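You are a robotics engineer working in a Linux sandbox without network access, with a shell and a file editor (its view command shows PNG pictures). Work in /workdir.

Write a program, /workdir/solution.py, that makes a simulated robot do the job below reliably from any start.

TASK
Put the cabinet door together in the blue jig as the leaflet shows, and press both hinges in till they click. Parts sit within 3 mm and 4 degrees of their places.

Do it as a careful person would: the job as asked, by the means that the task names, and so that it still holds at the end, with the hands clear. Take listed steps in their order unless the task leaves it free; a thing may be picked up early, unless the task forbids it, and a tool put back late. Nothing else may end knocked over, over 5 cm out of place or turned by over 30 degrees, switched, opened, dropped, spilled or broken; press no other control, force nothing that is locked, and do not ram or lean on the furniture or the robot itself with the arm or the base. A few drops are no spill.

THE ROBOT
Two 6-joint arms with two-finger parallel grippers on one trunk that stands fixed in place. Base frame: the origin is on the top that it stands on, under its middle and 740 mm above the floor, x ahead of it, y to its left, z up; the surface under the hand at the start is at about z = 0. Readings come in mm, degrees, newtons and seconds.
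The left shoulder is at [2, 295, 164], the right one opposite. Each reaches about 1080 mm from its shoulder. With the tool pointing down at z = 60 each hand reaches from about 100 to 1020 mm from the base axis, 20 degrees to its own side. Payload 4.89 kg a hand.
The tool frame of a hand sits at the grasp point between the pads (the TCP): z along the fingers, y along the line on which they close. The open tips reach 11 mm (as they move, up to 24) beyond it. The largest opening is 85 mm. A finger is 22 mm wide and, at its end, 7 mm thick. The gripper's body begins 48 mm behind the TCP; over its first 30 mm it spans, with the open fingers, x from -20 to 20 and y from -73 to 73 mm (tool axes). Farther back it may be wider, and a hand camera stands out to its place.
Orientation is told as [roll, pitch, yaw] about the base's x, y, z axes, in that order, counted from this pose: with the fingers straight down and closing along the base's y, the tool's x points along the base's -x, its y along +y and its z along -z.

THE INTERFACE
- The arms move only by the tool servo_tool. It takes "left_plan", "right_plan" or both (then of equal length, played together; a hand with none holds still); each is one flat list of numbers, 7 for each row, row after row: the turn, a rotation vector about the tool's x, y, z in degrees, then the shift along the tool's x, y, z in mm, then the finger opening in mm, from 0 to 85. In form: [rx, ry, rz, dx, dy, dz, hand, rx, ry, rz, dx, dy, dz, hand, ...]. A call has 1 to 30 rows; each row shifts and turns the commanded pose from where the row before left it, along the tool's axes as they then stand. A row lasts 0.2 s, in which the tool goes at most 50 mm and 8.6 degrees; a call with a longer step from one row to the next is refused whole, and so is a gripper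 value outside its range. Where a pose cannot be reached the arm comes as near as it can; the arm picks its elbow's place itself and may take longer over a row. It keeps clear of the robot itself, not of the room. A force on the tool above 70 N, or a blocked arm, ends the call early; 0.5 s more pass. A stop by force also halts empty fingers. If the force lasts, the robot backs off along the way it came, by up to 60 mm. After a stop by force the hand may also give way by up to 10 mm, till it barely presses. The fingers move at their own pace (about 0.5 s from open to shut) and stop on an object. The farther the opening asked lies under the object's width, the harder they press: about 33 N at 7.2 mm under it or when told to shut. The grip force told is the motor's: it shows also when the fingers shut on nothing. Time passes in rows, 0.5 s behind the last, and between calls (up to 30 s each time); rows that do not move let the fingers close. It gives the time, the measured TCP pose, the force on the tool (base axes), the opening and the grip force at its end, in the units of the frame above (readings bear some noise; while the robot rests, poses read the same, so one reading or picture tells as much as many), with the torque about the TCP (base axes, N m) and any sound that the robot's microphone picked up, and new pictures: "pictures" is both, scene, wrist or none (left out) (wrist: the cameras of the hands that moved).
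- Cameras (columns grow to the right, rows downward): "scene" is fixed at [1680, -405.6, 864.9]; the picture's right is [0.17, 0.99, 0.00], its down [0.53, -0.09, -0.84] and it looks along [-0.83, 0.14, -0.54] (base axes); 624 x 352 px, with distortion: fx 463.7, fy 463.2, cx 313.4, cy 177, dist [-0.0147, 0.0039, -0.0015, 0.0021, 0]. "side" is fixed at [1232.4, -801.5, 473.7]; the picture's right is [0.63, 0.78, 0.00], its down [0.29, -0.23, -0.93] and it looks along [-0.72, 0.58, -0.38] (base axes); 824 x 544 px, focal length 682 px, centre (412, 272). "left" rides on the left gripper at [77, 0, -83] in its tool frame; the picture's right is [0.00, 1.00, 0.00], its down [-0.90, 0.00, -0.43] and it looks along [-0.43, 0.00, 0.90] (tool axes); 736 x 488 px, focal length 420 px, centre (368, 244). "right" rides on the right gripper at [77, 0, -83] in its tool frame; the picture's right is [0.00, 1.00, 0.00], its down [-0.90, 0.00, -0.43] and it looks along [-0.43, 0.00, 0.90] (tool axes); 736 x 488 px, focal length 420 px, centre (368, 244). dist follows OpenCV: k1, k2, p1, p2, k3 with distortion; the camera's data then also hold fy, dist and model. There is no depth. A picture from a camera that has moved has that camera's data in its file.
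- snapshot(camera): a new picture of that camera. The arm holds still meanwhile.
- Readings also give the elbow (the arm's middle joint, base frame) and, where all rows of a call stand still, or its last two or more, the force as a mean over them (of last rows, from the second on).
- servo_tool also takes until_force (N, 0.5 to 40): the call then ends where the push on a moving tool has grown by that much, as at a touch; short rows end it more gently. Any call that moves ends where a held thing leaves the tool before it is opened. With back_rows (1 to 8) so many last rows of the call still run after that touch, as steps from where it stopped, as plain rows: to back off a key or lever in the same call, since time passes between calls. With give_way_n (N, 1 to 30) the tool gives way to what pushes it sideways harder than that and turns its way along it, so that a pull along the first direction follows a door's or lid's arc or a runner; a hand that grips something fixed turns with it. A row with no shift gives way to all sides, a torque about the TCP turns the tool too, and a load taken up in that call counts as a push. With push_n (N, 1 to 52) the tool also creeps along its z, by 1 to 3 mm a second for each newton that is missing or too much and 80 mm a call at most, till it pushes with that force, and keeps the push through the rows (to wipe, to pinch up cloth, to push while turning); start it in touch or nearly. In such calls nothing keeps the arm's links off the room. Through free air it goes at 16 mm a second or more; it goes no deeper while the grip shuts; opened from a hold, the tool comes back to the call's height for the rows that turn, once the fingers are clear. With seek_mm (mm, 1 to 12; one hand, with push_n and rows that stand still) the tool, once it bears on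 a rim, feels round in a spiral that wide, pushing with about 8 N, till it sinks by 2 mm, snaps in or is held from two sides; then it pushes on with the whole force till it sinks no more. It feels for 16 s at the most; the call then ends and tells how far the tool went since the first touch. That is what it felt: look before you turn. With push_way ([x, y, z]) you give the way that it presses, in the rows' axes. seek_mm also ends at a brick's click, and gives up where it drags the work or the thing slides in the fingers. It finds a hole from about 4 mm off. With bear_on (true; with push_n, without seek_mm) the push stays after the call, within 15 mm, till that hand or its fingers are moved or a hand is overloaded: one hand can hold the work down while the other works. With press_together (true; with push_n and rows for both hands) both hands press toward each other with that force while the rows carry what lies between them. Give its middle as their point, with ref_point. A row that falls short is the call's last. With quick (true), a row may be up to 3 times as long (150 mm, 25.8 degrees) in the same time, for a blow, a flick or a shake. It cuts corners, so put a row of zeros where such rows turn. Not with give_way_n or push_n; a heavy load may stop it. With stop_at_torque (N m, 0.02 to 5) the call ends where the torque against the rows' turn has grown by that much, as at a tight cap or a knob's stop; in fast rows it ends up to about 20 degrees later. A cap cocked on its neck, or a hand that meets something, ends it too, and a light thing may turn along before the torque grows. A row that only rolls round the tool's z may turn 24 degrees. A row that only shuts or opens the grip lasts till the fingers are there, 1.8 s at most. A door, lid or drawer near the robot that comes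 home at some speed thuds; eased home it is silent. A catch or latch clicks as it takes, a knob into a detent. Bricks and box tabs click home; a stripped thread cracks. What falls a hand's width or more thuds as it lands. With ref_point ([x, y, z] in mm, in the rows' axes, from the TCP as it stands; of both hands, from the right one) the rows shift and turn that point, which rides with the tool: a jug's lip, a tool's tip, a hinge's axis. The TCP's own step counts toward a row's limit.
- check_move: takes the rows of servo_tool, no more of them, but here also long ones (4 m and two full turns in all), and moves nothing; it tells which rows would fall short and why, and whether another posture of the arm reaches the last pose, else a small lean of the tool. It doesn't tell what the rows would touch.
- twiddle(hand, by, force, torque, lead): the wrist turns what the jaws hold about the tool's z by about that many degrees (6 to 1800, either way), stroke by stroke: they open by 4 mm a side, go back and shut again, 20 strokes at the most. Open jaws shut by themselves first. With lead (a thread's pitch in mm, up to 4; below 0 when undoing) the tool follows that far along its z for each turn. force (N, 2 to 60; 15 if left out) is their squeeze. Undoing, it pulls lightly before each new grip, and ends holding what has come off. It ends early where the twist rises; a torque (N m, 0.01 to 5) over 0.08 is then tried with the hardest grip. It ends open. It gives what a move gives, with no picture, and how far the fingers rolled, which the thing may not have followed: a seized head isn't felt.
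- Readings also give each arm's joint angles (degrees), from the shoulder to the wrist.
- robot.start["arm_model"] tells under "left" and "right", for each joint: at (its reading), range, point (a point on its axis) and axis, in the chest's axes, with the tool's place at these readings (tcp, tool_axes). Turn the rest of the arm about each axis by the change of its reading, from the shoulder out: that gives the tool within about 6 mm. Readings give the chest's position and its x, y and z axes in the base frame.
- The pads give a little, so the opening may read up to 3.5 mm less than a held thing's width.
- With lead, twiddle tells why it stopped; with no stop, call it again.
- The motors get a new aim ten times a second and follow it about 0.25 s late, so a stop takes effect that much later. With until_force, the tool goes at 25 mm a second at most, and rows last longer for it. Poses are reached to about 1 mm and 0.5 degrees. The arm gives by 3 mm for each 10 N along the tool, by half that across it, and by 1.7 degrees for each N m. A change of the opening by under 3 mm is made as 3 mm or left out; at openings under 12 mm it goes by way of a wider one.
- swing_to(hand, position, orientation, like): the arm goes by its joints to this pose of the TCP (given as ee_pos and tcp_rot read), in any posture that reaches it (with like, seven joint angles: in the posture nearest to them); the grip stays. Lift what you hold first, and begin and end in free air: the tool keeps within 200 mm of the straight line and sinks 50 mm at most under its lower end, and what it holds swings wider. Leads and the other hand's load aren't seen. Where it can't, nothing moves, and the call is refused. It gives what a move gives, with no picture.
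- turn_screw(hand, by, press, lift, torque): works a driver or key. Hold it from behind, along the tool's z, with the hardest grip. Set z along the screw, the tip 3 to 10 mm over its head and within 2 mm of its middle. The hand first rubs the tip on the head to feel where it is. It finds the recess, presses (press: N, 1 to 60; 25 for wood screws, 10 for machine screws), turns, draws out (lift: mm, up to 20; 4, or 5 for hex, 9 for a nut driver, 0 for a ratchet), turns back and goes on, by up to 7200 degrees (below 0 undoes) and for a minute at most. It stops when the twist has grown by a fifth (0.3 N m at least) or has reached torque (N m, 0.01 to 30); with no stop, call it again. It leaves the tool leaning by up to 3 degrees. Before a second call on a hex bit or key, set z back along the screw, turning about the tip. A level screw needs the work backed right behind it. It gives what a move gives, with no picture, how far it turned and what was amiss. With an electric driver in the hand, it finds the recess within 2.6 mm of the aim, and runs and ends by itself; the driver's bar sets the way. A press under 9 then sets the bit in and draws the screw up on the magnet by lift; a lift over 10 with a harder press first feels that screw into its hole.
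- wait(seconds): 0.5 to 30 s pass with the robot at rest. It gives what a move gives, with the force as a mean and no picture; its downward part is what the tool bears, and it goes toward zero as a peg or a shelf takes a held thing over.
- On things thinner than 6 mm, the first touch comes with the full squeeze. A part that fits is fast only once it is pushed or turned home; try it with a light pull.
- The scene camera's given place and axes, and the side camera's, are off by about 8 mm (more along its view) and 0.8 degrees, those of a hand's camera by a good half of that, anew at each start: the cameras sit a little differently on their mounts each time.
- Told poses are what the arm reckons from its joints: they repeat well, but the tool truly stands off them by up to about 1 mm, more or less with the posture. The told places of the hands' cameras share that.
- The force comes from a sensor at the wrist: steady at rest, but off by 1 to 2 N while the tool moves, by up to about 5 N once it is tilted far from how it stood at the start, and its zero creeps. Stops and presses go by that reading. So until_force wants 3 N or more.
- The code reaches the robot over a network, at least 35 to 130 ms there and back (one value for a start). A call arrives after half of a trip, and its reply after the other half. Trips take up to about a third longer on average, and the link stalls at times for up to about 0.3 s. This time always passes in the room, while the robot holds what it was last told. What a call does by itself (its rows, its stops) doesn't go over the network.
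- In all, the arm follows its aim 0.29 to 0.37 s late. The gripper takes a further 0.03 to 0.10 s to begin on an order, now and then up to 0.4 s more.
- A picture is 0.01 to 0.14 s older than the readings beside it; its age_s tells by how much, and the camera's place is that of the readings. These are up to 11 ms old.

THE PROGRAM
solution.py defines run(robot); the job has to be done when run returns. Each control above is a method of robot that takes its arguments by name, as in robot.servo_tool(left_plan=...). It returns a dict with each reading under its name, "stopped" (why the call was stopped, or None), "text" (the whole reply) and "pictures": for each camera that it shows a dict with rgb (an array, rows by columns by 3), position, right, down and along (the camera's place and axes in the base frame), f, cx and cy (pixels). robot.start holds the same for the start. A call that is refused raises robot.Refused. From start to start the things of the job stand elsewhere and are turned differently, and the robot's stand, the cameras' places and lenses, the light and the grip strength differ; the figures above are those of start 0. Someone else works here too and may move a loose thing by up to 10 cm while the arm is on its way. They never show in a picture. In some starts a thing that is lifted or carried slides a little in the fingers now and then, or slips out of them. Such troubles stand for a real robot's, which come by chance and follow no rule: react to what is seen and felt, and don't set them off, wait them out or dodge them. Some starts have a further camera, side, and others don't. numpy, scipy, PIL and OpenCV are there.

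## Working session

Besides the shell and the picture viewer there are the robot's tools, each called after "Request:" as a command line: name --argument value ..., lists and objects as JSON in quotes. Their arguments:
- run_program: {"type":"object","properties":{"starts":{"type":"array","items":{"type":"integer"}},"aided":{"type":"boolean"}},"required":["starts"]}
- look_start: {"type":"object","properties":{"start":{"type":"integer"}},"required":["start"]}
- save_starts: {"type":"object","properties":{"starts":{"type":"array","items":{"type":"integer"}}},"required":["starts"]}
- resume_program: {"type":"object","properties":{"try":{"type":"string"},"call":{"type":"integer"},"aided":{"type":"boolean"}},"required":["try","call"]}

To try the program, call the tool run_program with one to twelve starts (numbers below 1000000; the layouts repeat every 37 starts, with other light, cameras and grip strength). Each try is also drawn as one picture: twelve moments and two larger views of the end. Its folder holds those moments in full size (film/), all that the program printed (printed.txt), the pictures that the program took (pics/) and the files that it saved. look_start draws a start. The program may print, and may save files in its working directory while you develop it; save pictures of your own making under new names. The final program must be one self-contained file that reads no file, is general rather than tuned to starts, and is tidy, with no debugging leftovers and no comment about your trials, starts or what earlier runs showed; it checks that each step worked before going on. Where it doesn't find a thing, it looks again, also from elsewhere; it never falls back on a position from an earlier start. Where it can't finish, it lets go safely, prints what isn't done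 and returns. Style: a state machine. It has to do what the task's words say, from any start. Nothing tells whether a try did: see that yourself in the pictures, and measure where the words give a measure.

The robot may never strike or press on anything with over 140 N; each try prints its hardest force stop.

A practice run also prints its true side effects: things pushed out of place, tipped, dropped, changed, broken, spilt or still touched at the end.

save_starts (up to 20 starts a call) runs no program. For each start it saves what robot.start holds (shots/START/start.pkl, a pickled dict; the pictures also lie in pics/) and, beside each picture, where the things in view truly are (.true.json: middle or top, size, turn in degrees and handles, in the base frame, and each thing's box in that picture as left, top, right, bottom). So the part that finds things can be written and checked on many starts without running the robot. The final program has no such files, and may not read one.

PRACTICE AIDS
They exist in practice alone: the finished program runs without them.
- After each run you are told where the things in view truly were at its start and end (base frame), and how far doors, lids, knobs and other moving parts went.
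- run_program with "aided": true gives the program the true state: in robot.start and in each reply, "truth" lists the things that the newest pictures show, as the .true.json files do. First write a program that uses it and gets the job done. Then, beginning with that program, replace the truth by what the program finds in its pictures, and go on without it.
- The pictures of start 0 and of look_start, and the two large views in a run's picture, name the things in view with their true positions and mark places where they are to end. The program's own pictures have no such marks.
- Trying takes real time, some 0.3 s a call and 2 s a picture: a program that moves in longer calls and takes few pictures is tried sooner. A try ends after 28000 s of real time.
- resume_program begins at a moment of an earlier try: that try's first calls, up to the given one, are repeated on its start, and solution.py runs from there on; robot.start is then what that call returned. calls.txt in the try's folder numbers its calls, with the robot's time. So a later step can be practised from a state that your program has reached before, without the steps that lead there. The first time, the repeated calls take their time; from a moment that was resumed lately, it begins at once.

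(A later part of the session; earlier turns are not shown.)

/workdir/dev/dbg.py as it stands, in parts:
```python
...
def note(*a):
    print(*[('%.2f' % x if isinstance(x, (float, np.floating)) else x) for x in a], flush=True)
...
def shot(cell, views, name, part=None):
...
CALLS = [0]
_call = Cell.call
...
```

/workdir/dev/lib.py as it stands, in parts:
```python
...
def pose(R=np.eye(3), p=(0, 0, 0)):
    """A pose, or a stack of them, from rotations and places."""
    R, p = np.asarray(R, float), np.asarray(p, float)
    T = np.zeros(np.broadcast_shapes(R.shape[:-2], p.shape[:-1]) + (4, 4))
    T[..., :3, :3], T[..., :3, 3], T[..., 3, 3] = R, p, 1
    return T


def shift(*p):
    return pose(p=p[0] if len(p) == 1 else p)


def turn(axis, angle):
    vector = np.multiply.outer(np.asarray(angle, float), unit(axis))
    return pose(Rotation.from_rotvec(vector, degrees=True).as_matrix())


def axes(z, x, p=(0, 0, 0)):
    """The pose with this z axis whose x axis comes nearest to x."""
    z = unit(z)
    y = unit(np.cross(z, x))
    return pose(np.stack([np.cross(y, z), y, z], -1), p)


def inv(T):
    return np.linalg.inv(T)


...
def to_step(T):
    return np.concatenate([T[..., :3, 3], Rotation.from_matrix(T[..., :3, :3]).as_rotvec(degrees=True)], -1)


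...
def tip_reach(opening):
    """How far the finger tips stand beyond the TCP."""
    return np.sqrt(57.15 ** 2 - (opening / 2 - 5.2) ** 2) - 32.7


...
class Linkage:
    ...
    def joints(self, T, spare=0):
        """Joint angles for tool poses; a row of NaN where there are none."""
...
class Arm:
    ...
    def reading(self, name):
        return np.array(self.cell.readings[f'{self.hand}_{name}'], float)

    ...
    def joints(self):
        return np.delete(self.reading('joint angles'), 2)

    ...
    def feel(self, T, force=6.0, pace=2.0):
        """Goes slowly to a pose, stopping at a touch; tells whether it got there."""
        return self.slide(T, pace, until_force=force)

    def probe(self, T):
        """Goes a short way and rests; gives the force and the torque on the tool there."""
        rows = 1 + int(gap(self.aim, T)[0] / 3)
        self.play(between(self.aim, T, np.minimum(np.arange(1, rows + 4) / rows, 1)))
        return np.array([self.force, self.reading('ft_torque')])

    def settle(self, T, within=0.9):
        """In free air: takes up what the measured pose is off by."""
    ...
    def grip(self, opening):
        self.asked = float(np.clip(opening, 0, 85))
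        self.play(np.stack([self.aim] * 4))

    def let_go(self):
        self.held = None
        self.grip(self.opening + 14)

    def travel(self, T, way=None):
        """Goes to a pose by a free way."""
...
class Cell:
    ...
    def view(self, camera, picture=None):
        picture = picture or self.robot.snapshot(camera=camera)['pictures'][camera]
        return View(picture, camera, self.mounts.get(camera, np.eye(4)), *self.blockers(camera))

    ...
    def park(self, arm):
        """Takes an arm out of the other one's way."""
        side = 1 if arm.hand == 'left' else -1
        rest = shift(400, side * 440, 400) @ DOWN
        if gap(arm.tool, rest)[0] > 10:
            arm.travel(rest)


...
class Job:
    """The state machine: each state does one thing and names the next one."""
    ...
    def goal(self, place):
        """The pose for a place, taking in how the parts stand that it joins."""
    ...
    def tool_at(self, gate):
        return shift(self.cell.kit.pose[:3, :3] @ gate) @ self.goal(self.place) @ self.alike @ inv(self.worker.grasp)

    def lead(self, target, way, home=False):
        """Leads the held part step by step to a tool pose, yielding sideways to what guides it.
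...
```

```bash
cd /workdir; cat src/p7_job.py dev/dbg.py dev/x1.py dev/res.py dev/b.sh
```

```text
# ---------------------------------------------------------------- the job

class Place:
    """Where a part belongs (kit frame), the gates (offsets) by which it gets there, and its way in."""

    def __init__(self, kind, T, gates, mouth, way=-Z):
        self.kind, self.pose, self.gates, self.mouth, self.way = kind, T, np.array(gates, float), mouth, way
        self.part = None


ALIKE = {'plain stile': [turn(Z, 180)], 'bored stile': [], 'rail': [turn(X, 180)], 'hinge': [],
         'panel': [turn(axis, 180) for axis in (X, Y, Z)]}       # turns that leave a part just the same
SETTLED = np.array([1.0] * 3 + [0.6] * 3)
SURVEY = [('left', (450, -30, 400), (370, -30, 0), X), ('left', (190, -230, 400), (200, -70, 30), -Y),
          ('left', (340, -130, 430), (340, -100, 0), -Y), ('left', (330, 60, 400), (320, 30, 0), -Y),
          ('right', (-40, -70, 470), (-40, -70, 0), -Y), ('right', (-270, -90, 420), (-320, -110, 0), -Y),
          ('right', (-330, -90, 400), (-370, -50, 0), -X), ('right', (60, -40, 470), (30, -20, 0), X - Y)]


class Job:
    """The state machine: each state does one thing and names the next one."""

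    def __init__(self, robot):
        self.cell = Cell(robot)
        self.worker, self.watcher = self.cell.arms['right'], self.cell.arms['left']
        self.lower = Place('plain stile', shift(0, DOOR_Y, 52.5), [(0, -24, 128), (0, -3, 107), (0, -0.5, 33)], 28)
        self.rails = [Place('rail', shift(s * 121.6, DOOR_Y, 134) @ turn(Z, 90 - 90 * s),
                            [(-s * 30, -10, 40), (-s * 1.5, -0.3, 13)], 8.6) for s in SIDES]
        # A rail can stand midway in the stile's groove, to be taken again from above.
        self.stands = [Place('rail', shift(0, DOOR_Y, 134) @ turn(Z, yaw), [(0, -10, 40), (0, 0, 13)], 8.6)
                       for yaw in (0, 180)]
        self.panel = Place('panel', shift(0, DOOR_Y, 133), [(0, -22, 150), (0, 0, 129)], 124)
        self.upper = Place('bored stile', shift(0, DOOR_Y, 215.5), [(0, -26, 36), (0, -0.5, 13)], 8.6)
        self.hinges = [Place('hinge', axes(-Y, Z, (s * BORE_X, DOOR_Y - 9.5, 215.5 + BORE_Z)),
                             [(0, -45, 0), (0, -15.5, 0)], 11.5, Y) for s in SIDES]
        self.leaflet = [[self.lower], self.rails, [self.panel], [self.upper], self.hinges]
        self.part = self.target = self.place = None
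        self.troubles = 0

    def run(self):
        state = self.survey
        while state:
            note('STATE', state.__name__, self.cell.readings['time_s'], CALLS[0]), dump(self, state.__name__)  #D
            try:
                state = state()
            except Trouble as trouble:
                print(trouble)
                self.troubles += 1
                state = self.recover if self.troubles < 4 else None

    # ---- what is known

    @property
    def places(self):
        return sum(self.leaflet, [])

    def loose(self, kind=None):
        fitted = [place.part for place in self.places]
        return [p for p in self.cell.parts if p not in fitted and kind in (None, p.kind)]

    def goal(self, place):
        """The pose for a place, taking in how the parts stand that it joins."""
        kit = self.cell.kit.pose
        if place in self.hinges:
            return self.upper.part.pose @ inv(self.upper.pose) @ place.pose
        if place.kind == 'rail':
            stile = inv(kit) @ self.lower.part.pose
            aside = stile[1, 3] + stile[1, 0] / stile[0, 0] * place.pose[0, 3] - DOOR_Y
            return kit @ shift(0, aside, 0) @ place.pose
        if place is self.lower:
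            return kit @ place.pose
        left, right = (moved(inv(kit) @ rail.part.pose, np.array([[-19, 0, 57.0]]))[0] for rail in self.rails)
        middle, yaw = (left + right) / 2, np.degrees(np.arctan2(*(right - left)[1::-1]))
        return kit @ shift(middle[0] * (place is self.panel), middle[1], place.pose[2, 3]) @ turn(Z, yaw)

    def goals(self, place):
        gates = place.gates @ self.cell.kit.pose[:3, :3].T
        return [(self.goal(place) @ alike, gates) for alike in [np.eye(4)] + ALIKE[place.kind]]

    # ---- states

    def survey(self):
        """Finds the kit, fits the cameras' seats to it, and finds all parts."""
        cell, kit = self.cell, self.cell.kit
        views = [cell.view(camera, picture) for camera, picture in cell.robot.start['pictures'].items() if camera != 'side']
        kit.pose, _ = spot_kit(views)
        cell.unknown = Solids.around([box((-520, 520), (-220, 170), (0, 150)),
                                      box((-200, 200), (0, 140), (0, 250))]).at(kit.pose)
        views = []
        for hand, *where in SURVEY:
            if hand == 'right':
                cell.park(self.watcher)
            views.append(cell.look_from(cell.arms[hand], *map(np.array, where)))
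        views = [view for view in views if view]
        kit.pose, _ = spot_kit(views)
        kit.slack = np.array([30, 30, 2, 0.1, 0.1, 3])
        align(views, [kit], np.repeat([16, 12, 8, 6, 5, 3, 2], 3), cell.mounts, wobble=True)
        note('kit', to_step(kit.pose), kit.support, [to_step(m) for m in cell.mounts.values()])  #D
        shot(cell, views, 'survey')  #D
        for kind in ('panel', 'plain stile', 'plain stile', 'rail', 'rail', 'hinge', 'hinge'):
            part = search(kind, views, kit, cell.parts)
            if part is None:
                raise Trouble(f'a {kind} is not found')
            cell.parts.append(part)
        self.tell_stiles_apart(views)
        align(views, [kit] + cell.parts, [3, 3, 3, 2, 2], cell.mounts, wobble=True)
        kit.slack, cell.unknown = None, None
        note('kit', to_step(kit.pose), kit.support, [to_step(m) for m in cell.mounts.values()])  #D
        [tell(cell, p) for p in cell.parts]  #D
        return self.choose

    def tell_stiles_apart(self, views):
        cell, best = self.cell, (0, None, None)
        for stile in self.loose('plain stile'):
            for axis in (X, Y):
                bored = Thing('bored stile', stile.pose @ turn(axis, 180), SETTLED / 10)
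                align(views, [bored], [2], hiding=cell.things([stile]))
                gain = (bored.support - 0.6) * bored.seen - (stile.support - 0.6) * stile.seen
                note('bores', gain)  #D
                best = max(best, (gain, stile, bored), key=lambda entry: entry[0])
        if best[0] < 15:
            raise Trouble('the bores are not found')
        cell.parts[cell.parts.index(best[1])] = best[2]

    def lying_in(self, poses, shape, depth, but=None):
        """A loose part that a shape at one of these poses would enter by more than this depth."""
        points = moved(np.array(poses), shape.skin)
        return next((p for p in self.loose() if p is not but and p.solids.distance(points).min() < -depth), None)

    def lying_on(self, part):
        return self.lying_in([shift(0, 0, h) @ part.pose for h in (8, 16, 28)], part.shape, 3, part)

    def direct_grips(self, part, place):
        taking = takeable(self.cell, self.worker, part, GRIPS[part.kind])
        return placeable(self.cell, self.worker, part, taking, self.goals(place))

    def choose(self):
        """Picks the next place by the leaflet and the part for it, or a part that has to make way first."""
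        places = next(([p for p in step if not p.part] for step in self.leaflet if not all(p.part for p in step)), None)
        if not places:
            return self.check
        parts = self.loose(places[0].kind)
        merits = np.zeros((len(parts), len(places)))
        if len(parts) > 1:
            for (i, part), (k, place) in itertools.product(enumerate(parts), enumerate(places)):
                merits[i, k] = best_merit(self.direct_grips(part, place))
            merits = merits * 1.1 + merits[::-1, ::-1] - [[50 * bool(self.lying_on(part))] for part in parts]
        i, k = np.unravel_index(merits.argmax(), merits.shape)
        self.part, self.target = parts[i], places[k]
        T, gates = self.goals(self.target)[0]
        way = [shift(gate) @ T for gate in [*gates, gates[-1] / 2, np.zeros(3)]]
        hindrance = self.lying_on(self.part) or self.lying_in(way, self.part.shape, -2, self.part)
        if hindrance:
            self.part, self.target = self.lying_on(hindrance) or hindrance, None
        note('choose', self.part.kind, merits.ravel(), self.target and self.target.pose[:3, 3])  #D
        return self.locate

    def locate(self):
        """Looks closely at the part from two sides."""
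        cell, part = self.cell, self.part
        views = []
        for _ in range(2):
            views.append(cell.look_at(self.worker, part, views))
        known = cell.things([part])[1:]
        found = refit(part, views, cell.kit, known)
        shot(cell, views, 'locate', found)  #D
        if not found:
            found = search(part.kind, views[-1:], cell.kit, known, part.middle)
            if not found:
                raise Trouble(f'the {part.kind} is not where it was')
            part.pose = found.pose
            return self.locate
        part.pose, self.views = found.pose, views
        tell(cell, found)  #D
        return self.plan

    def plan(self):
        """Finds a grip that brings the part to its place, or else to where it can be taken for that."""
        cell, arm, part = self.cell, self.worker, self.part
        taking = takeable(cell, arm, part, GRIPS[part.kind])
        stands = self.stands if self.target in self.rails and gap(part.pose, self.goal(self.stands[0]))[0] > 10 else []
        for self.place in [self.target, *stands] if self.target else []:
            self.grip = first_feasible(cell, arm, part, placeable(cell, arm, part, taking, self.goals(self.place)))
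            if self.grip:
                self.then = self.line_up
                break
        else:
            goals = self.goals(self.target) if self.target else []
            self.grip, self.then = first_feasible(cell, arm, part, layable(cell, arm, part, taking, goals)), self.lay_down
        if not self.grip:
            raise Trouble(f'no grip is found for the {part.kind}')
        grip = self.grip  #D
        note('plan', self.then.__name__, grip.merits, grip.openings, grip.tools[:3, 3], grip.tools[:3, 2], grip.tools[:3, 0], to_step(inv(cell.kit.pose) @ grip.goal[0]))  #D
        return self.take

    def is_still_there(self, part, view):
        """Whether a new picture shows the part where it is thought to be."""
        cell = self.cell
        seen = Thing(part.kind, part.pose, SETTLED * 1.5)
        others = cell.things([part])
        align([view], [seen], [8, 6, 4, 3, 3], hiding=others, wobble=True)
        credible = is_credible(seen, [Clues(view, cell.kit, others[1:], part.middle)], others)
        note('still', seen.support, seen.seen, seen.cover, to_step(inv(part.pose) @ seen.pose))  #D
        shot(cell, [view], 'still', seen)  #D
        return credible or seen.seen < 60

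    def take(self):
        cell, arm, part = self.cell, self.worker, self.part
        tool = part.pose @ self.grip.tools
        arm.grip(self.grip.openings)
        arm.travel(tool @ shift(0, 0, -BACKING[-1]))
        if not self.is_still_there(part, cell.view(arm.hand)):
            return self.locate
        arrived = arm.feel(tool, 8, 3)
        if not arrived or not self.is_still_there(part, cell.view(arm.hand)):
            note('not arrived', arm.stopped, to_step(inv(tool) @ arm.tool))  #D
            arm.slide(tool @ shift(0, 0, -BACKING[-1]))
            return self.locate
        arm.settle(tool)
        arm.grip(0)
        note('gripped', arm.opening, arm.force, to_step(inv(tool) @ arm.tool))  #D
        if abs(arm.opening + 1 - self.grip.width) > 3:
            arm.grip(self.grip.openings)
            arm.slide(tool @ shift(0, 0, -BACKING[-1]))
            raise Trouble(f'the fingers did not close on the {part.kind}')
        arm.held, arm.grasp, arm.width = part, inv(arm.tool) @ part.pose, arm.opening
        if not arm.feel(shift(0, 0, LIFT) @ arm.aim, 20, 4):
            raise Trouble(f'the {part.kind} does not come free')
        note('lifted', arm.opening, arm.force)  #D
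        return self.carry

    def carry(self):
        T, gates = self.grip.goal
        self.worker.travel(shift(gates[0]) @ T @ inv(self.worker.grasp))
        return self.then

    def lay_down(self):
        arm = self.worker
        arm.feel(shift(0, 0, -LIFT - 8) @ arm.aim, 4, 3)
        note('laid', to_step(inv(self.grip.goal[0]) @ self.part.pose), arm.stopped)  #D
        arm.let_go()
        self.part.pose = self.grip.goal[0]
        arm.feel(arm.aim @ shift(0, 0, -BACKING[-1]), 10, 5)
        return self.choose

    def measure(self, count):
        """Measures the held part against the jig and the parts in it, from the hand and from aside."""
        cell, arm, part = self.cell, self.worker, self.part
        way = inv(part.pose)[:3, :3] @ cell.kit.pose[:3, :3] @ self.place.way
        ahead = part.shape.corners @ way
        focus = part.shape.corners[ahead > ahead.max() - 10]
        views = []
        for _ in range(count):
            views.append(cell.look_at(self.watcher, part, views, focus, 0.1, 200))
        views = [view for view in views if view] + [cell.view(arm.hand)]
        fitted = [place.part for place in self.places if place.part]
        slack = np.array([6, 6, 6, 1, 1, 1.0])
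        slack[self.grip.axis::3] = 1.5, 5
        before, others = part.pose, cell.things([part])
        fits = [Thing(part.kind, T, slack) for T in [part.pose] + slid_poses(part, arm.tool, views, cell.kit, others[1:])]
        for fit in fits:
            align(views, [fit], [5, 4, 3, 3, 2, 2], hiding=others)
        part.pose = max(fits, key=lambda fit: fit.support - 0.06 * (fit is not fits[0])).pose
        part.slack = slack
        for other_part in fitted:
            other_part.slack = SETTLED
        align(views, [part, cell.kit] + fitted, [5, 4, 4, 3, 3, 2, 2], hiding=[p for p in self.loose() if p is not part], wobble=True)
        note('measured', to_step(inv(before) @ part.pose), 'sup', part.support, int(part.seen))  #D
        shot(cell, views, 'measure', part)  #D
        arm.grasp = inv(arm.tool) @ part.pose

    def tool_at(self, gate):
        return shift(self.cell.kit.pose[:3, :3] @ gate) @ self.goal(self.place) @ self.alike @ inv(self.worker.grasp)

    def lead(self, target, way, home=False):
        """Leads the held part step by step to a tool pose, yielding sideways to what guides it.

        Tells whether it got there.  A part that is going home is led on till it bears.
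        """
        arm = self.worker
        rest = arm.probe(arm.aim)
        length = left = (target - arm.tool)[:3, 3] @ way
        step, aside, checks = 3.0, np.zeros(3), 0
        while checks < 4:
            force, torque = arm.probe(shift(way * min(step, left + 1.5 * home) + aside) @ arm.aim) - rest
            left, push, twist = (target - arm.tool)[:3, 3] @ way, -force @ way, abs(torque @ arm.tool[:3, 1])
            R = self.cell.kit.pose[:3, :3]  #D
            note('lead', self.off(), force @ R, torque @ R, self.cell.readings.get('sound') or '')  #D
            if left < 1 and (push > 2.5 or left < -1 or not home):
                return True
            aside = force + way * push
            aside = np.clip((aside - np.clip(aside, -0.6, 0.6)) / 4, -0.6, 0.6)
            step = 3.0 if length - left < 16 else np.clip(left - 12, 3, 20)
            if push > 7 or twist > 0.2:
                step, checks = (-1.0, 1.5)[checks % 2], checks + 1
        return False

    def line_up(self):
        arm, gates = self.worker, self.place.gates
        self.alike = min([np.eye(4)] + ALIKE[self.part.kind], key=lambda A: gap(self.goal(self.place) @ A, self.part.pose)[1])
        for i, gate in enumerate(gates):
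            if i and not self.lead(self.tool_at(gate), unit((self.tool_at(gate) - arm.tool)[:3, 3])):
                raise Trouble(f'the {self.part.kind} met something on its way')
            self.measure(2 if i == len(gates) - 1 else 1)
            arm.settle(self.tool_at(gate), 0.4)
            note('gate', i, self.off())  #D
        return self.insert

    def off(self):
        """How far the part is from its goal: a step in the kit's axes."""
        step = to_step(inv(self.goal(self.place) @ self.alike) @ self.part.pose).reshape(2, 3)
        return (step @ (inv(self.cell.kit.pose) @ self.goal(self.place) @ self.alike)[:3, :3].T).ravel()

    def insert(self):
        cell, arm, place = self.cell, self.worker, self.place
        R = cell.kit.pose[:3, :3]
        arm.feel(self.tool_at(-place.way * (place.mouth + 1.5)))
        arm.settle(self.tool_at(-place.way * (place.mouth + 1.5)), 0.4)
        note('mouth', self.off())  #D
        self.lead(self.tool_at(np.zeros(3)), R @ place.way, True)
        self.measure(1)
        note('seated', self.off())  #D
        if self.off()[:3] @ place.way < -1.5:
            return None
        return self.release

    def release(self):
        arm = self.worker
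        arm.let_go()
        if self.place is self.target:
            self.place.part = self.part
        arm.feel(arm.aim @ shift(0, 0, -BACKING[-1]), 10, 5)
        self.part.slack = SETTLED
        views = [self.cell.view(hand) for hand in HANDS]
        align(views, [self.cell.kit] + [p.part for p in self.places if p.part and p is not self.place] + [self.part], [5, 4, 3, 3, 2, 2], wobble=True)
        note('released', self.off(), self.part.support)  #D
        shot(self.cell, views, 'released', self.part)  #D
        self.part.pose = self.part.pose @ inv(self.alike)
        self.cell.park(self.watcher)
        return self.choose if self.place is self.target else self.locate

    def recover(self):
        return None

    def check(self):
        self.cell.park(self.watcher)
        return None


def run(robot):
    Job(robot).run()


import pickle
np.set_printoptions(precision=2, suppress=True, linewidth=200)
def note(*a):
    print(*[('%.2f' % x if isinstance(x, (float, np.floating)) else x) for x in a], flush=True)
def tell(cell, p):
    T = inv(cell.kit.pose) @ p.pose
    note('  ', p.kind, T[:3, 3].round(1), 'x', T[:3, 0], 'up', T[2, :3], 'sup', p.support, int(p.seen), 'cover', getattr(p, 'cover', 0))
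SHOTS = [0]
def shot(cell, views, name, part=None):
    SHOTS[0] += 1
    things = [t for t in cell.things() if part is None or t.kind != part.kind or gap(t.pose, part.pose)[0] > 25] + ([part] if part else [])
    solids, ims = solids_of(things), []
    for v in views:
        im = np.ascontiguousarray(v.image[..., ::-1].clip(0, 255).astype(np.uint8))
        for t in things:
            P = moved(t.pose, t.shape.edges); P = P[v.shows(P, solids)]
            for u in v.pixels(P):
                cv2.circle(im, tuple(u.round().astype(int)), 0, (0, 0, 255) if t is part else (255, 255, 0) if t.kind == 'kit' else (255, 0, 255), -1)
        ims.append(im)
    cv2.imwrite('d%02d_%s.jpg' % (SHOTS[0], name), np.hstack(ims), [1, 93])
    pickle.dump(([(v.camera, v.told, v.pose, v.wobble, v.fingers and v.fingers.faces, v.balls) for v in views], [(t.kind, t.pose) for t in cell.things()], part and (part.kind, part.pose)),
                open('d%02d_%s.pkl' % (SHOTS[0], name), 'wb'))
CALLS = [0]
_call = Cell.call
def call(self, *a, **k):
    CALLS[0] += 1
    return _call(self, *a, **k)
Cell.call = call
_snap = Cell.view
def snap(self, camera, picture=None):
    CALLS[0] += picture is None
    return _snap(self, camera, picture)
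Cell.view = snap
def dump(job, state):
    c = job.cell
    if c.kit.pose is None: return
    ix = lambda p: c.parts.index(p) if p in c.parts else None
    allp = job.places + job.stands
    g = getattr(job, 'grip', None)
    d = dict(state=state, kit=c.kit.pose, mounts=c.mounts, parts=[(p.kind, p.pose) for p in c.parts], fitted=[ix(p.part) for p in job.places],
             arms={h: (a.aim, a.asked, ix(a.held), a.grasp, a.width) for h, a in c.arms.items()}, part=ix(job.part), worker=job.worker.hand,
             target=job.target and allp.index(job.target), place=job.place and allp.index(job.place), grip=g and g.__dict__,
             alike=getattr(job, 'alike', None), then=getattr(job, 'then', None) and job.then.__name__)
    pickle.dump(d, open('s%03d_%s.pkl' % (CALLS[0], state), 'wb'))
def run(robot):
    if 'RESUME' not in globals():
        return Job(robot).run()
    import base64
    d = pickle.loads(base64.b64decode(RESUME)); CALLS[0] = d['call']
    start = dict(robot.start); start['arm_model'] = d['arm_model']
    start['pictures'] = {h: dict(p, rgb=np.zeros((488, 736, 3), np.uint8)) for h, p in d['pictures'].items()}
    robot.start = start
    job = Job(robot); c = job.cell; allp = job.places + job.stands
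    c.kit.pose, c.mounts, c.parts = d['kit'], d['mounts'], [Thing(*p) for p in d['parts']]
    at = lambda L, i: None if i is None else L[i]
    for p, i in zip(job.places, d['fitted']): p.part = at(c.parts, i)
    for h, (aim, asked, held, grasp, width) in d.get('arms', {}).items():
        a = c.arms[h]; a.aim, a.asked, a.held, a.grasp, a.width = aim, asked, at(c.parts, held), grasp, width
    job.part, job.target, job.place, job.alike = at(c.parts, d.get('part')), at(allp, d.get('target')), at(allp, d.get('place')), d.get('alike')
    job.worker, job.watcher = c.arms[d.get('worker', 'right')], c.arms[other(d.get('worker', 'right'))]
    if d.get('grip'): job.grip = Grips(**d['grip'])
    if d.get('then'): job.then = getattr(job, d['then'])
    job.survey = getattr(job, d['state'])
    job.run()

def insert(self):
    cell, arm, place = self.cell, self.worker, self.place
    R = cell.kit.pose[:3, :3]
    arm.feel(self.tool_at(-place.way * (place.mouth + 1.5)))
    arm.settle(self.tool_at(-place.way * (place.mouth + 1.5)), 0.4)
    self.lead(self.tool_at(-place.way * 1.5), R @ place.way)
    arm.let_go()
    arm.feel(arm.aim @ shift(0, 0, -50), 10, 5)
    G = self.goal(place)
    cell.park(self.watcher)
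    arm.grip(34)
    z = np.array([-np.cos(np.radians(30)), -np.sin(np.radians(30)), 0])
    T = G @ axes(z, np.cross(Z, z), (-13, 13, -8)) @ shift(0, 0, -tip_reach(21))
    T = min([T, T @ turn(Z, 180)], key=lambda T: np.nan_to_num(abs(arm.linkage.joints(T) - arm.joints).sum(), nan=1e9))
    arm.travel(T @ shift(0, 0, -75))
    arm.feel(T, 6, 3)
    note(arm.stopped, to_step(inv(T) @ arm.tool), arm.joints)
    v0 = cell.look_at(self.watcher, self.part, [], None, 0.1, 200)
    v = cell.view('right')
    rest = arm.probe(arm.aim)
    def say(f, t):
        note('push', to_step(inv(T) @ arm.tool)[:3], f @ R, t @ R, arm.opening, arm.reading('gripper_force'), [l for l in cell.readings['text'].split('\n') if 'sound' in l or 'click' in l], [k for k in cell.readings if 'sound' in k])
    for o in (27, 23, 20, 17, 14, 0):
        arm.grip(o)
        say(*(np.array([arm.force, arm.reading('ft_torque')]) - rest))
    for i in range(4):
        f, t = arm.probe(shift(R @ place.way * 0.7) @ arm.aim) - rest
        say(f, t)
        if -f @ R @ Y > 11: break
    v2 = cell.view('right'); v3 = cell.view('left')
    arm.slide(T, 4)
    arm.grip(34)
    arm.feel(T @ shift(0, 0, -75), 6, 5)
    shot(cell, [v0, v3, v2], 'press')
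    return None
Job.insert = insert
"""res.py run call [state]: builds solution.py to resume there"""
import sys,glob,pickle,base64,os,re
run,call=sys.argv[1],int(sys.argv[2])
d=pickle.load(open(sorted(glob.glob(f'/workdir/runs/{run}/s{call:03d}_*.pkl'),key=os.path.getmtime)[-1],'rb'));d['call']=call
if len(sys.argv)>3: d['state']=sys.argv[3]
n=int(re.search(r'start(\d+)',run)[1]);f=f'/workdir/shots/{n}/start.pkl'
st=pickle.load(open(f if os.path.exists(f) else f'/workdir/shots/{n%37}/start.pkl','rb'))
d['arm_model']=st['arm_model'];d['pictures']={h:{k:st['pictures'][h][k] for k in('f','cx','cy')} for h in('left','right')}
os.system('sh /workdir/dev/b.sh dev/dbg.py '+' '.join(sys.argv[4:]))
open('/workdir/solution.py','a').write('\nRESUME = %r\n'%base64.b64encode(pickle.dumps(d)).decode())
print(d['state'])
cd /workdir; cat src/p1_geom.py src/p2_shapes.py src/p3_robot.py src/p4_vision.py src/p4b_search.py src/p5_arm.py src/p6_grasp.py $(ls src/p7*.py 2>/dev/null) > dev/lib.py
cat dev/lib.py "$@" > solution.py
```

```bash
cd /workdir; ls runs/018_start1 runs/018_start1/pics runs/018_start1/film; cat runs/018_start1/printed.txt | cut -c1-220; tail -40 runs/018_start1/calls.txt | cut -c1-200
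```

```text
runs/018_start1:
calls.txt
d01_press.jpg
d01_press.pkl
film
film.png
pics
printed.txt
s373_insert.pkl
solution.py

runs/018_start1/film:
00_871s.png
01_871s.png
02_871s.png
03_918s.png
04_918s.png
05_918s.png
06_918s.png
07_918s.png
08_918s.png
09_960s.png
10_960s.png
11_960s.png

runs/018_start1/pics:
446_left.json
446_left.png
447_right.json
447_right.png
459_right.json
459_right.png
460_left.json
460_left.png
STATE insert 873.40 373
lead [ -0.24 -10.26   0.41  -0.22   0.09  -0.15] [-0.28  0.71 -0.5 ] [ 0.04 -0.01 -0.03] 
lead [-0.31 -6.44  0.11 -0.22  0.11 -0.05] [-0.21  0.21 -0.1 ] [ 0.01 -0.01 -0.03] 
lead [-0.52 -3.97  0.01 -0.22  0.11 -0.05] [-0.71 -0.28  0.  ] [ 0.01 -0.04 -0.09] 
lead [-0.07 -1.77  0.71 -0.22  0.11  0.05] [-1.49 -1.48 -0.3 ] [-0.02 -0.06 -0.12] 
None [-0.48 -0.66  0.39 -0.11  0.06 -0.13] [  3.1   3.8 103.1  85.8  67.9  43.9]
push [-0.46 -0.58  0.51] [ 0.14 -0.   -0.  ] [-0.01 -0.01  0.01] 27.30 0.2 [] []
push [-0.53 -0.37  0.48] [-0.   -0.85  0.2 ] [-0.05  0.01 -0.02] 23.00 0.4 [] []
push [-0.48  0.05  0.39] [-0.57 -2.4   0.5 ] [-0.06 -0.1  -0.  ] 22.20 4.3 [] []
push [-0.35 -0.09  0.46] [-0.42  0.14  0.3 ] [-0.01 -0.07 -0.02] 21.80 12.4 [] []
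push [-0.06 -0.23  0.52] [-0.49  0.07  0.3 ] [-0.03 -0.07 -0.  ] 21.10 16.2 [] []
push [-0.06 -0.23  0.52] [-0.35  0.21  0.4 ] [-0.03 -0.07 -0.02] 21.10 25.0 [] []
push [-0.3  -0.66  0.38] [ 1.34 -2.33  0.6 ] [-0.03 -0.06 -0.  ] 21.10 25.6 [] []
push [-0.35 -0.8   0.46] [-0.5  -6.01 -0.1 ] [-0.04 -0.09 -0.02] 21.10 25.6 [] []
push [-0.41 -0.87  0.43] [ 1.34 -9.26  0.09] [-0.06 -0.06  0.  ] 21.10 25.9 [] []
push [-0.35 -0.94  0.46] [ -1.28 -11.6   -0.61] [-0.06 -0.08 -0.  ] 21.10 25.8 [] []
372 871.5 s servo_tool
373 873.4 s servo_tool
374 874.5 s servo_tool
375 876.2 s servo_tool
376 877.9 s servo_tool
377 879.4 s servo_tool
378 881.0 s servo_tool
379 882.5 s servo_tool
380 884.0 s servo_tool
381 885.5 s servo_tool
382 887.2 s servo_tool
383 890.0 s servo_tool
384 894.8 s servo_tool
385 896.5 s servo_tool
386 898.0 s servo_tool
387 904.8 s servo_tool
388 906.5 s servo_tool
389 909.8 s servo_tool
390 913.1 s servo_tool
391 918.0 s servo_tool
392 919.7 s servo_tool
393 921.4 s servo_tool
394 921.5 s snapshot
395 921.6 s snapshot
396 923.2 s servo_tool
397 924.9 s servo_tool
398 926.4 s servo_tool
399 927.9 s servo_tool
400 934.3 s servo_tool
401 941.2 s servo_tool
402 947.5 s servo_tool
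403 949.0 s servo_tool
404 950.5 s servo_tool
405 952.1 s servo_tool
406 953.6 s servo_tool
407 953.7 s snapshot
408 953.8 s snapshot
409 954.8 s servo_tool
410 956.5 s servo_tool
411 960.4 s servo_tool
```

View /workdir/runs/018_start1/d01_press.jpg

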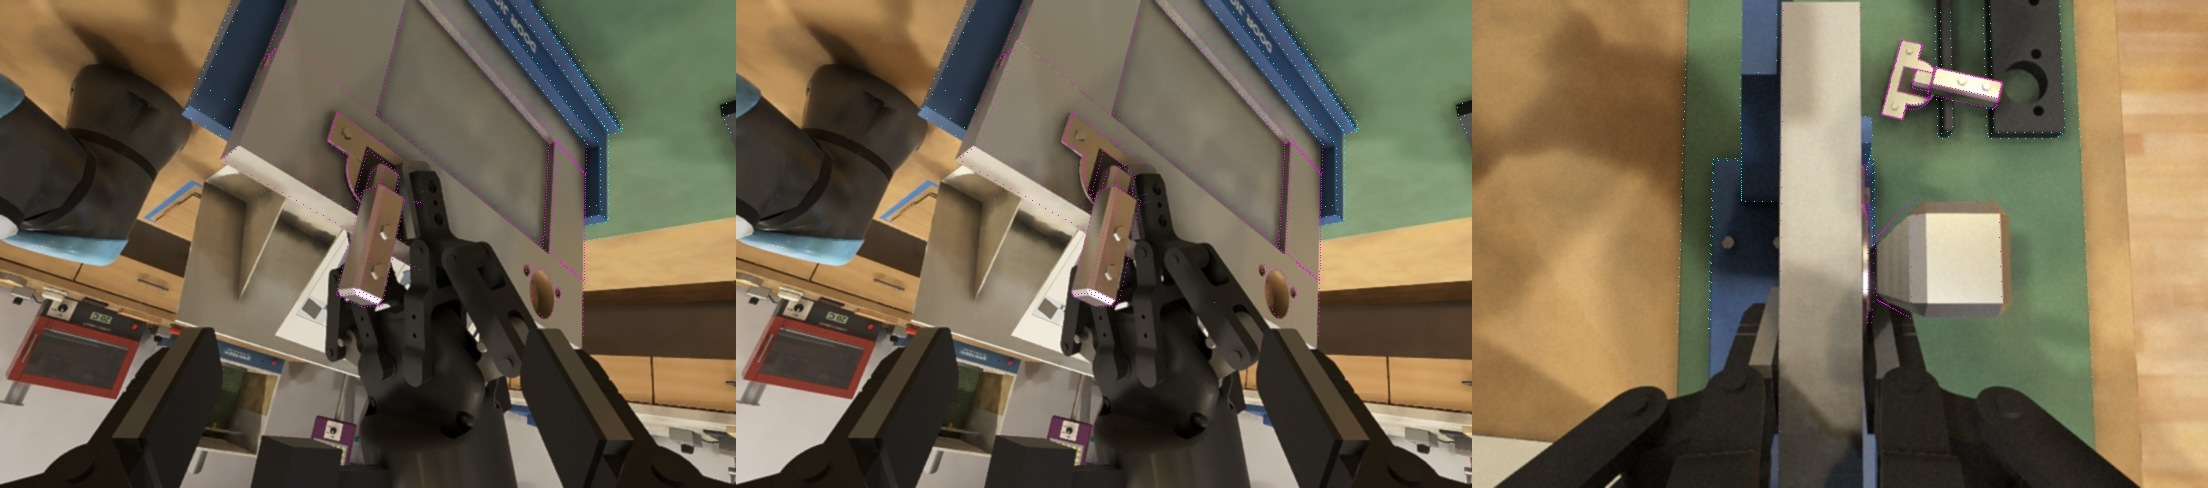

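```bash
cd /workdir; python - <<'E'
import cv2,numpy as np
a=cv2.imread('runs/018_start1/pics/447_right.png');b=cv2.imread('runs/018_start1/pics/459_right.png')
c=np.hstack([cv2.resize(i[160:360,300:480],None,fx=4.5,fy=4.5,interpolation=cv2.INTER_CUBIC) for i in (a,b)])
cv2.imwrite('pics/z.png',c)
E
ls pics | head -80; cat runs/018_start1/pics/459_right.json
```

```text
m.png
m2.png
z.png
{"position": [444.1, -155.7, 339.3], "right": [0.7101, 0.7041, 0.0082], "down": [0.7022, -0.7074, -0.0807], "along": [-0.0511, 0.063, -0.9967], "f": 420.2, "cx": 368.0, "cy": 244.0, "age_s": 0.025}
```

View /workdir/pics/z.png

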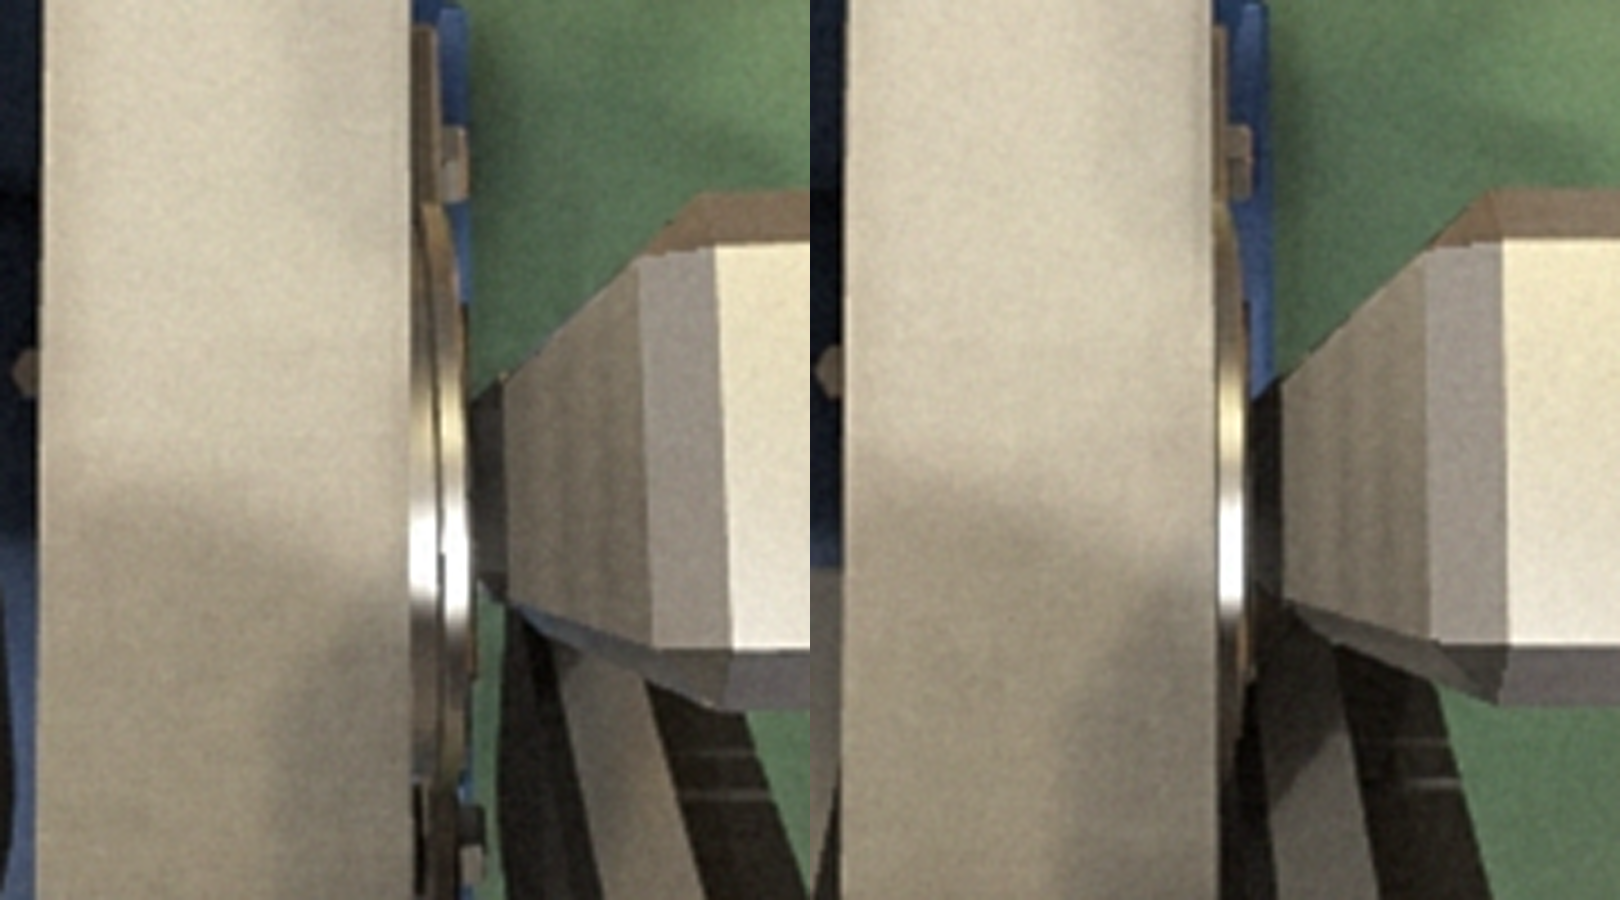

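```bash
cd /workdir; python - <<'E'
import pickle
st=pickle.load(open('shots/1/start.pkl','rb'))
print(list(st.keys())); print(st['text'][:1500])
E
ls runs/003_start0/pics runs/004_start22/pics | head -60; cat shots/1/pics/*scene*.true.json | head -c 3000
```

```text
['stopped', 'text', 'time_s', 'left_ee_pos', 'left_tcp_rot', 'left_ft_force', 'left_ft_torque', 'left_opening', 'left_gripper_force', 'left_joint angles', 'left_elbow', 'right_ee_pos', 'right_tcp_rot', 'right_ft_force', 'right_ft_torque', 'right_opening', 'right_gripper_force', 'right_joint angles', 'right_elbow', 'chest position', 'chest axes', 'pictures', 'arm_model']
time_s: 0.0
left_ee_pos: [547.7, 121.4, 305.2]
left_tcp_rot: [0.0, 0.0, 0.0]
left_ft_force: [0.0, 0.0, 0.0]
left_ft_torque: [0.0, 0.0, 0.0]
left_opening: 85.0
left_gripper_force: 0.1
left_joint angles: [17.9, 8.9, 0.0, 86.4, 95.3, 89.9, 17.9]
left_elbow: [119.9, 392.9, 584.0]
right_ee_pos: [489.3, -386.0, 352.0]
right_tcp_rot: [0.0, 0.0, 0.1]
right_ft_force: [0.0, 0.0, 0.0]
right_ft_torque: [0.0, 0.0, 0.0]
right_opening: 85.0
right_gripper_force: 0.1
right_joint angles: [-13.6, -11.2, 0.0, 99.3, 88.1, 90.0, -13.7]
right_elbow: [-19.0, -394.0, 580.8]
chest position: [0.1, 0.0, 163.9]
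chest axes: [[1.0, 0.0004, 0.0], [-0.0004, 1.0, 0.0], [0.0, 0.0, 1.0]]
runs/003_start0/pics:
000_left.json
000_left.png
000_right.json
000_right.png
000_scene.json
000_scene.png
000_side.json
000_side.png
004_right.json
004_right.png
006_right.json
006_right.png
008_right.json
008_right.png
010_right.json
010_right.png
013_right.json
013_right.png
016_right.json
016_right.png
018_right.json
018_right.png
022_left.json
022_left.png
024_left.json
024_left.png
026_left.json
026_left.png
029_left.json
029_left.png

runs/004_start22/pics:
000_left.json
000_left.png
000_right.json
000_right.png
000_scene.json
000_scene.png
000_side.json
000_side.png
003_right.json
003_right.png
006_right.json
006_right.png
009_right.json
009_right.png
011_right.json
011_right.png
014_right.json
014_right.png
016_right.json
016_right.png
018_right.json
018_right.png
022_left.json
022_left.png
025_left.json
025_left.png
027_left.json
{"time_s": 0.0, "things": [{"name": "plain stile", "centre": [575.0, -146.0, 41.0], "size": [300.0, 19.0, 57.0], "yaw": 135.0, "tilt": 0, "foot_top_z": [12.0, 69.0], "box": [287, 129, 363, 230]}, {"name": "tenoned rail", "centre": [781.0, -418.0, 22.0], "size": [57.0, 19.0, 124.0], "yaw": 23.0, "tilt": 90, "foot_top_z": [12.0, 31.0], "box": [193, 253, 252, 303]}, {"name": "tenoned rail", "centre": [670.0, -366.0, 22.0], "size": [57.0, 19.0, 124.0], "yaw": 139.0, "tilt": 90, "foot_top_z": [12.0, 31.0], "box": [214, 209, 268, 252]}, {"name": "door panel", "centre": [297.0, -7.0, 74.0], "size": [203.0, 6.0, 123.0], "yaw": 135.0, "tilt": 0, "foot_top_z": [12.0, 135.0], "box": [336, 40, 379, 115]}, {"name": "bored stile", "centre": [622.0, -99.0, 41.0], "size": [300.0, 57.0, 19.0], "yaw": -45.0, "tilt": 90, "foot_top_z": [12.0, 69.0], "box": [310, 140, 386, 244]}, {"name":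 "press-in hinge", "centre": [404.0, 7.0, 29.0], "size": [62.0, 82.0, 29.0], "yaw": 120.0, "tilt": 4, "foot_top_z": [11.0, 48.0], "box": [352, 105, 383, 127]}, {"name": "press-in hinge", "centre": [421.0, 148.0, 22.0], "size": [62.0, 82.0, 29.0], "yaw": -53.0, "tilt": 11, "foot_top_z": [-1.0, 45.0], "box": [409, 105, 440, 135]}, {"name": "door leaflet", "centre": [514.0, -565.0, 133.0], "size": [420.0, 193.0, 265.0], "yaw": 129.0, "tilt": 0, "foot_top_z": [0.0, 265.0], "box": [16, 60, 240, 274]}, {"name": "door jig", "centre": [484.0, -237.0, 119.0], "size": [350.0, 125.0, 214.0], "yaw": 135.0, "tilt": 0, "foot_top_z": [12.0, 226.0], "box": [223, 62, 342, 220]}, {"name": "door kit board", "centre": [534.0, -187.0, 17.0], "size": [820.0, 320.0, 34.0], "yaw": 135.0, "tilt": 0, "foot_top_z": [0.0, 34.0], "box": [147, 55, 437, 347]}]}
```

```bash
cd /workdir; python - <<'E'
import re
s=open('dev/dbg.py').read()
s=s.replace('''    CALLS[0] += 1
    return _call(self, *a, **k)''','''    CALLS[0] += 1
    r = _call(self, *a, **k)
    odd = [l for l in r['text'].split('\\n') if l.strip() and not l.startswith(('time_s', 'left_', 'right_', 'chest'))]
    keys = [x for x in r if not x.startswith(('time_s', 'left_', 'right_', 'chest', 'text', 'stopped', 'pictures'))]
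    if odd or keys: note('   #', CALLS[0], odd, {x: r[x] for x in keys})
    return r''')
open('dev/dbg.py','w').write(s)
E
cat > dev/x1.py <<'E'

def insert(self):
    cell, arm, place = self.cell, self.worker, self.place
    R = cell.kit.pose[:3, :3]
    arm.feel(self.tool_at(-place.way * (place.mouth + 1.5)))
    arm.settle(self.tool_at(-place.way * (place.mouth + 1.5)), 0.4)
    self.lead(self.tool_at(-place.way * 1.5), R @ place.way)
    arm.let_go()
    arm.feel(arm.aim @ shift(0, 0, -50), 10, 5)
    G = self.goal(place)
    cell.park(self.watcher)
    def say(f, t):
        note('push', f @ R, t @ R, arm.opening, arm.reading('gripper_force'))
    vs = []
    for s in (1, -1):
        arm.grip(34)
        z = np.array([-np.cos(np.radians(30)), -s * np.sin(np.radians(30)), 0])
        T = G @ axes(z, np.cross(Z, z), (-13, s * 13, -8)) @ shift(0, 0, -tip_reach(21))
        T = min([T, T @ turn(Z, 180)], key=lambda T: np.nan_to_num(abs(arm.linkage.joints(T) - arm.joints).sum(), nan=1e9))
        arm.travel(T @ shift(0, 0, -75))
        arm.feel(T, 6, 3)
        note(arm.stopped, to_step(inv(T) @ arm.tool), arm.joints)
        rest = arm.probe(arm.aim)
        for o in (23, 20, 17, 14, 0):
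            arm.grip(o)
            say(*(np.array([arm.force, arm.reading('ft_torque')]) - rest))
        print(cell.readings['text'])
        vs.append(cell.view('right'))
        arm.grip(34)
        vs.append(cell.view('right'))
        arm.feel(T @ shift(0, 0, -75), 6, 5)
    shot(cell, vs, 'press')
    return None
Job.insert = insert
E
python dev/res.py 014_start1 373 insert dev/x1.py
```

```text
insert
```

Request:
resume_program --try "014_start1" --call 373

```text
start 1: the program ran to its end; ended at 982 s after 42 calls; force stops 0; side effects: none; picture: runs/019_start1/film.png
truly, at the start (base frame, mm): plain stile middle [575.0, -146.0, 41.0], turned 135.0 degrees; tenoned rail middle [781.0, -418.0, 22.0], turned 23.0 degrees; tenoned rail middle [670.0, -366.0, 22.0], turned 139.0 degrees; door panel middle [297.0, -7.0, 74.0], turned 135.0 degrees; bored stile middle [622.0, -99.0, 41.0], turned -45.0 degrees; press-in hinge middle [404.0, 7.0, 29.0], turned 120.0 degrees; press-in hinge middle [421.0, 148.0, 22.0], turned -53.0 degrees; door leaflet middle [514.0, -565.0, 133.0], turned 129.0 degrees; door jig middle [484.0, -237.0, 119.0], turned 135.0 degrees; door kit board middle [534.0, -187.0, 17.0], turned 135.0 degrees
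truly, at the end (base frame, mm): plain stile middle [506.0, -216.0, 53.0], turned 135.0 degrees; tenoned rail middle [420.0, -130.0, 134.0], turned -45.0 degrees; tenoned rail middle [591.0, -302.0, 134.0], turned 135.0 degrees; door panel middle [506.0, -216.0, 132.0], turned -45.0 degrees; bored stile middle [505.0, -215.0, 215.0], turned -45.0 degrees; press-in hinge middle [404.0, 6.0, 29.0], turned 120.0 degrees; press-in hinge middle [454.0, -146.0, 244.0], turned -45.0 degrees; door jig middle [484.0, -237.0, 119.0], turned 135.0 degrees; door kit board middle [534.0, -187.0, 17.0], turned 135.0 degrees
tool's z of": [90.0, -250.0]}
   # 405 ["right joints allow a turn about the tool's z of: [90.0, -250.0]"] {"right joints allow a turn about the tool's z of": [90.0, -250.0]}
None [ 0.3   0.44 -0.05  0.03 -0.04 -0.14] [ 35.8  -1.7 115.6 119.1 119.5  79.3]
   # 406 ["right joints allow a turn about the tool's z of: [90.0, -250.0]"] {"right joints allow a turn about the tool's z of": [90.0, -250.0]}
   # 407 ["right joints allow a turn about the tool's z of: [90.0, -250.0]"] {"right joints allow a turn about the tool's z of": [90.0, -250.0]}
push [-0.14  0.    0.1 ] [-0.   -0.01 -0.  ] 23.80 0.1
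   # 408 ["right joints allow a turn about the tool's z of: [90.0, -250.0]"] {"right joints allow a turn about the tool's z of": [90.0, -250.0]}
push [0.07 0.21 0.  ] [-0.    0.   -0.01] 21.10 1.4
   # 409 ["right joints allow a turn about the tool's z of: [90.0, -250.0]"] {"right joints allow a turn about the tool's z of": [90.0, -250.0]}
push [0.   0.28 0.  ] [-0.01  0.01  0.  ] 21.10 10.0
   # 410 ["right joints allow a turn about the tool's z of: [90.0, -250.0]"] {"right joints allow a turn about the tool's z of": [90.0, -250.0]}
push [-0.07  0.21  0.2 ] [-0.02 -0.01  0.  ] 21.10 25.0
   # 411 ["right joints allow a turn about the tool's z of: [90.0, -250.0]"] {"right joints allow a turn about the tool's z of": [90.0, -250.0]}
push [0.14 0.28 0.1 ] [-0.04  0.02  0.  ] 21.10 24.9
time_s: 975.9
left_ee_pos: [400.3, 440.1, 400.8]
left_tcp_rot: [0.1, -0.1, 0.0]
left_ft_force: [0.7, -0.4, 2.1]
left_mean force: [0.67, -0.44, 2.0]
left_ft_torque: [0.08, 0.09, -0.01]
left_opening: 85.0
left_gripper_force: 0.1
left_joint angles: [-26.4, -23.4, 0.0, 100.4, 77.1, 90.1, -26.5]
left_elbow: [-88.0, 338.1, 554.0]
right_ee_pos: [428.0, -136.1, 229.5]
right_tcp_rot: [-0.1, -29.9, -44.9]
right_ft_force: [-0.1, 1.4, 2.5]
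right_mean force: [0.07, 1.27, 2.51]
right_ft_torque: [-0.12, 0.14, -0.04]
right_opening: 21.1
right_gripper_force: 24.9
right_joint angles: [35.8, -1.7, 0.0, 115.6, 119.1, 119.5, 79.4]
right_elbow: [46.1, -422.0, 588.9]
right joints allow a turn about the tool's z of: [90.0, -250.0]
chest position: [0.1, 0.0, 163.9]
chest axes: [[1.0, 0.0, 0.0], [0.0, 1.0, 0.0], [0.0, 0.0, 1.0]]
   # 413 ["right joints allow a turn about the tool's z of: [90.0, -250.0]"] {"right joints allow a turn about the tool's z of": [90.0, -250.0]}
   # 415 ["right joints allow a turn about the tool's z of: [90.0, -260.0]"] {"right joints allow a turn about the tool's z of": [90.0, -260.0]}
```

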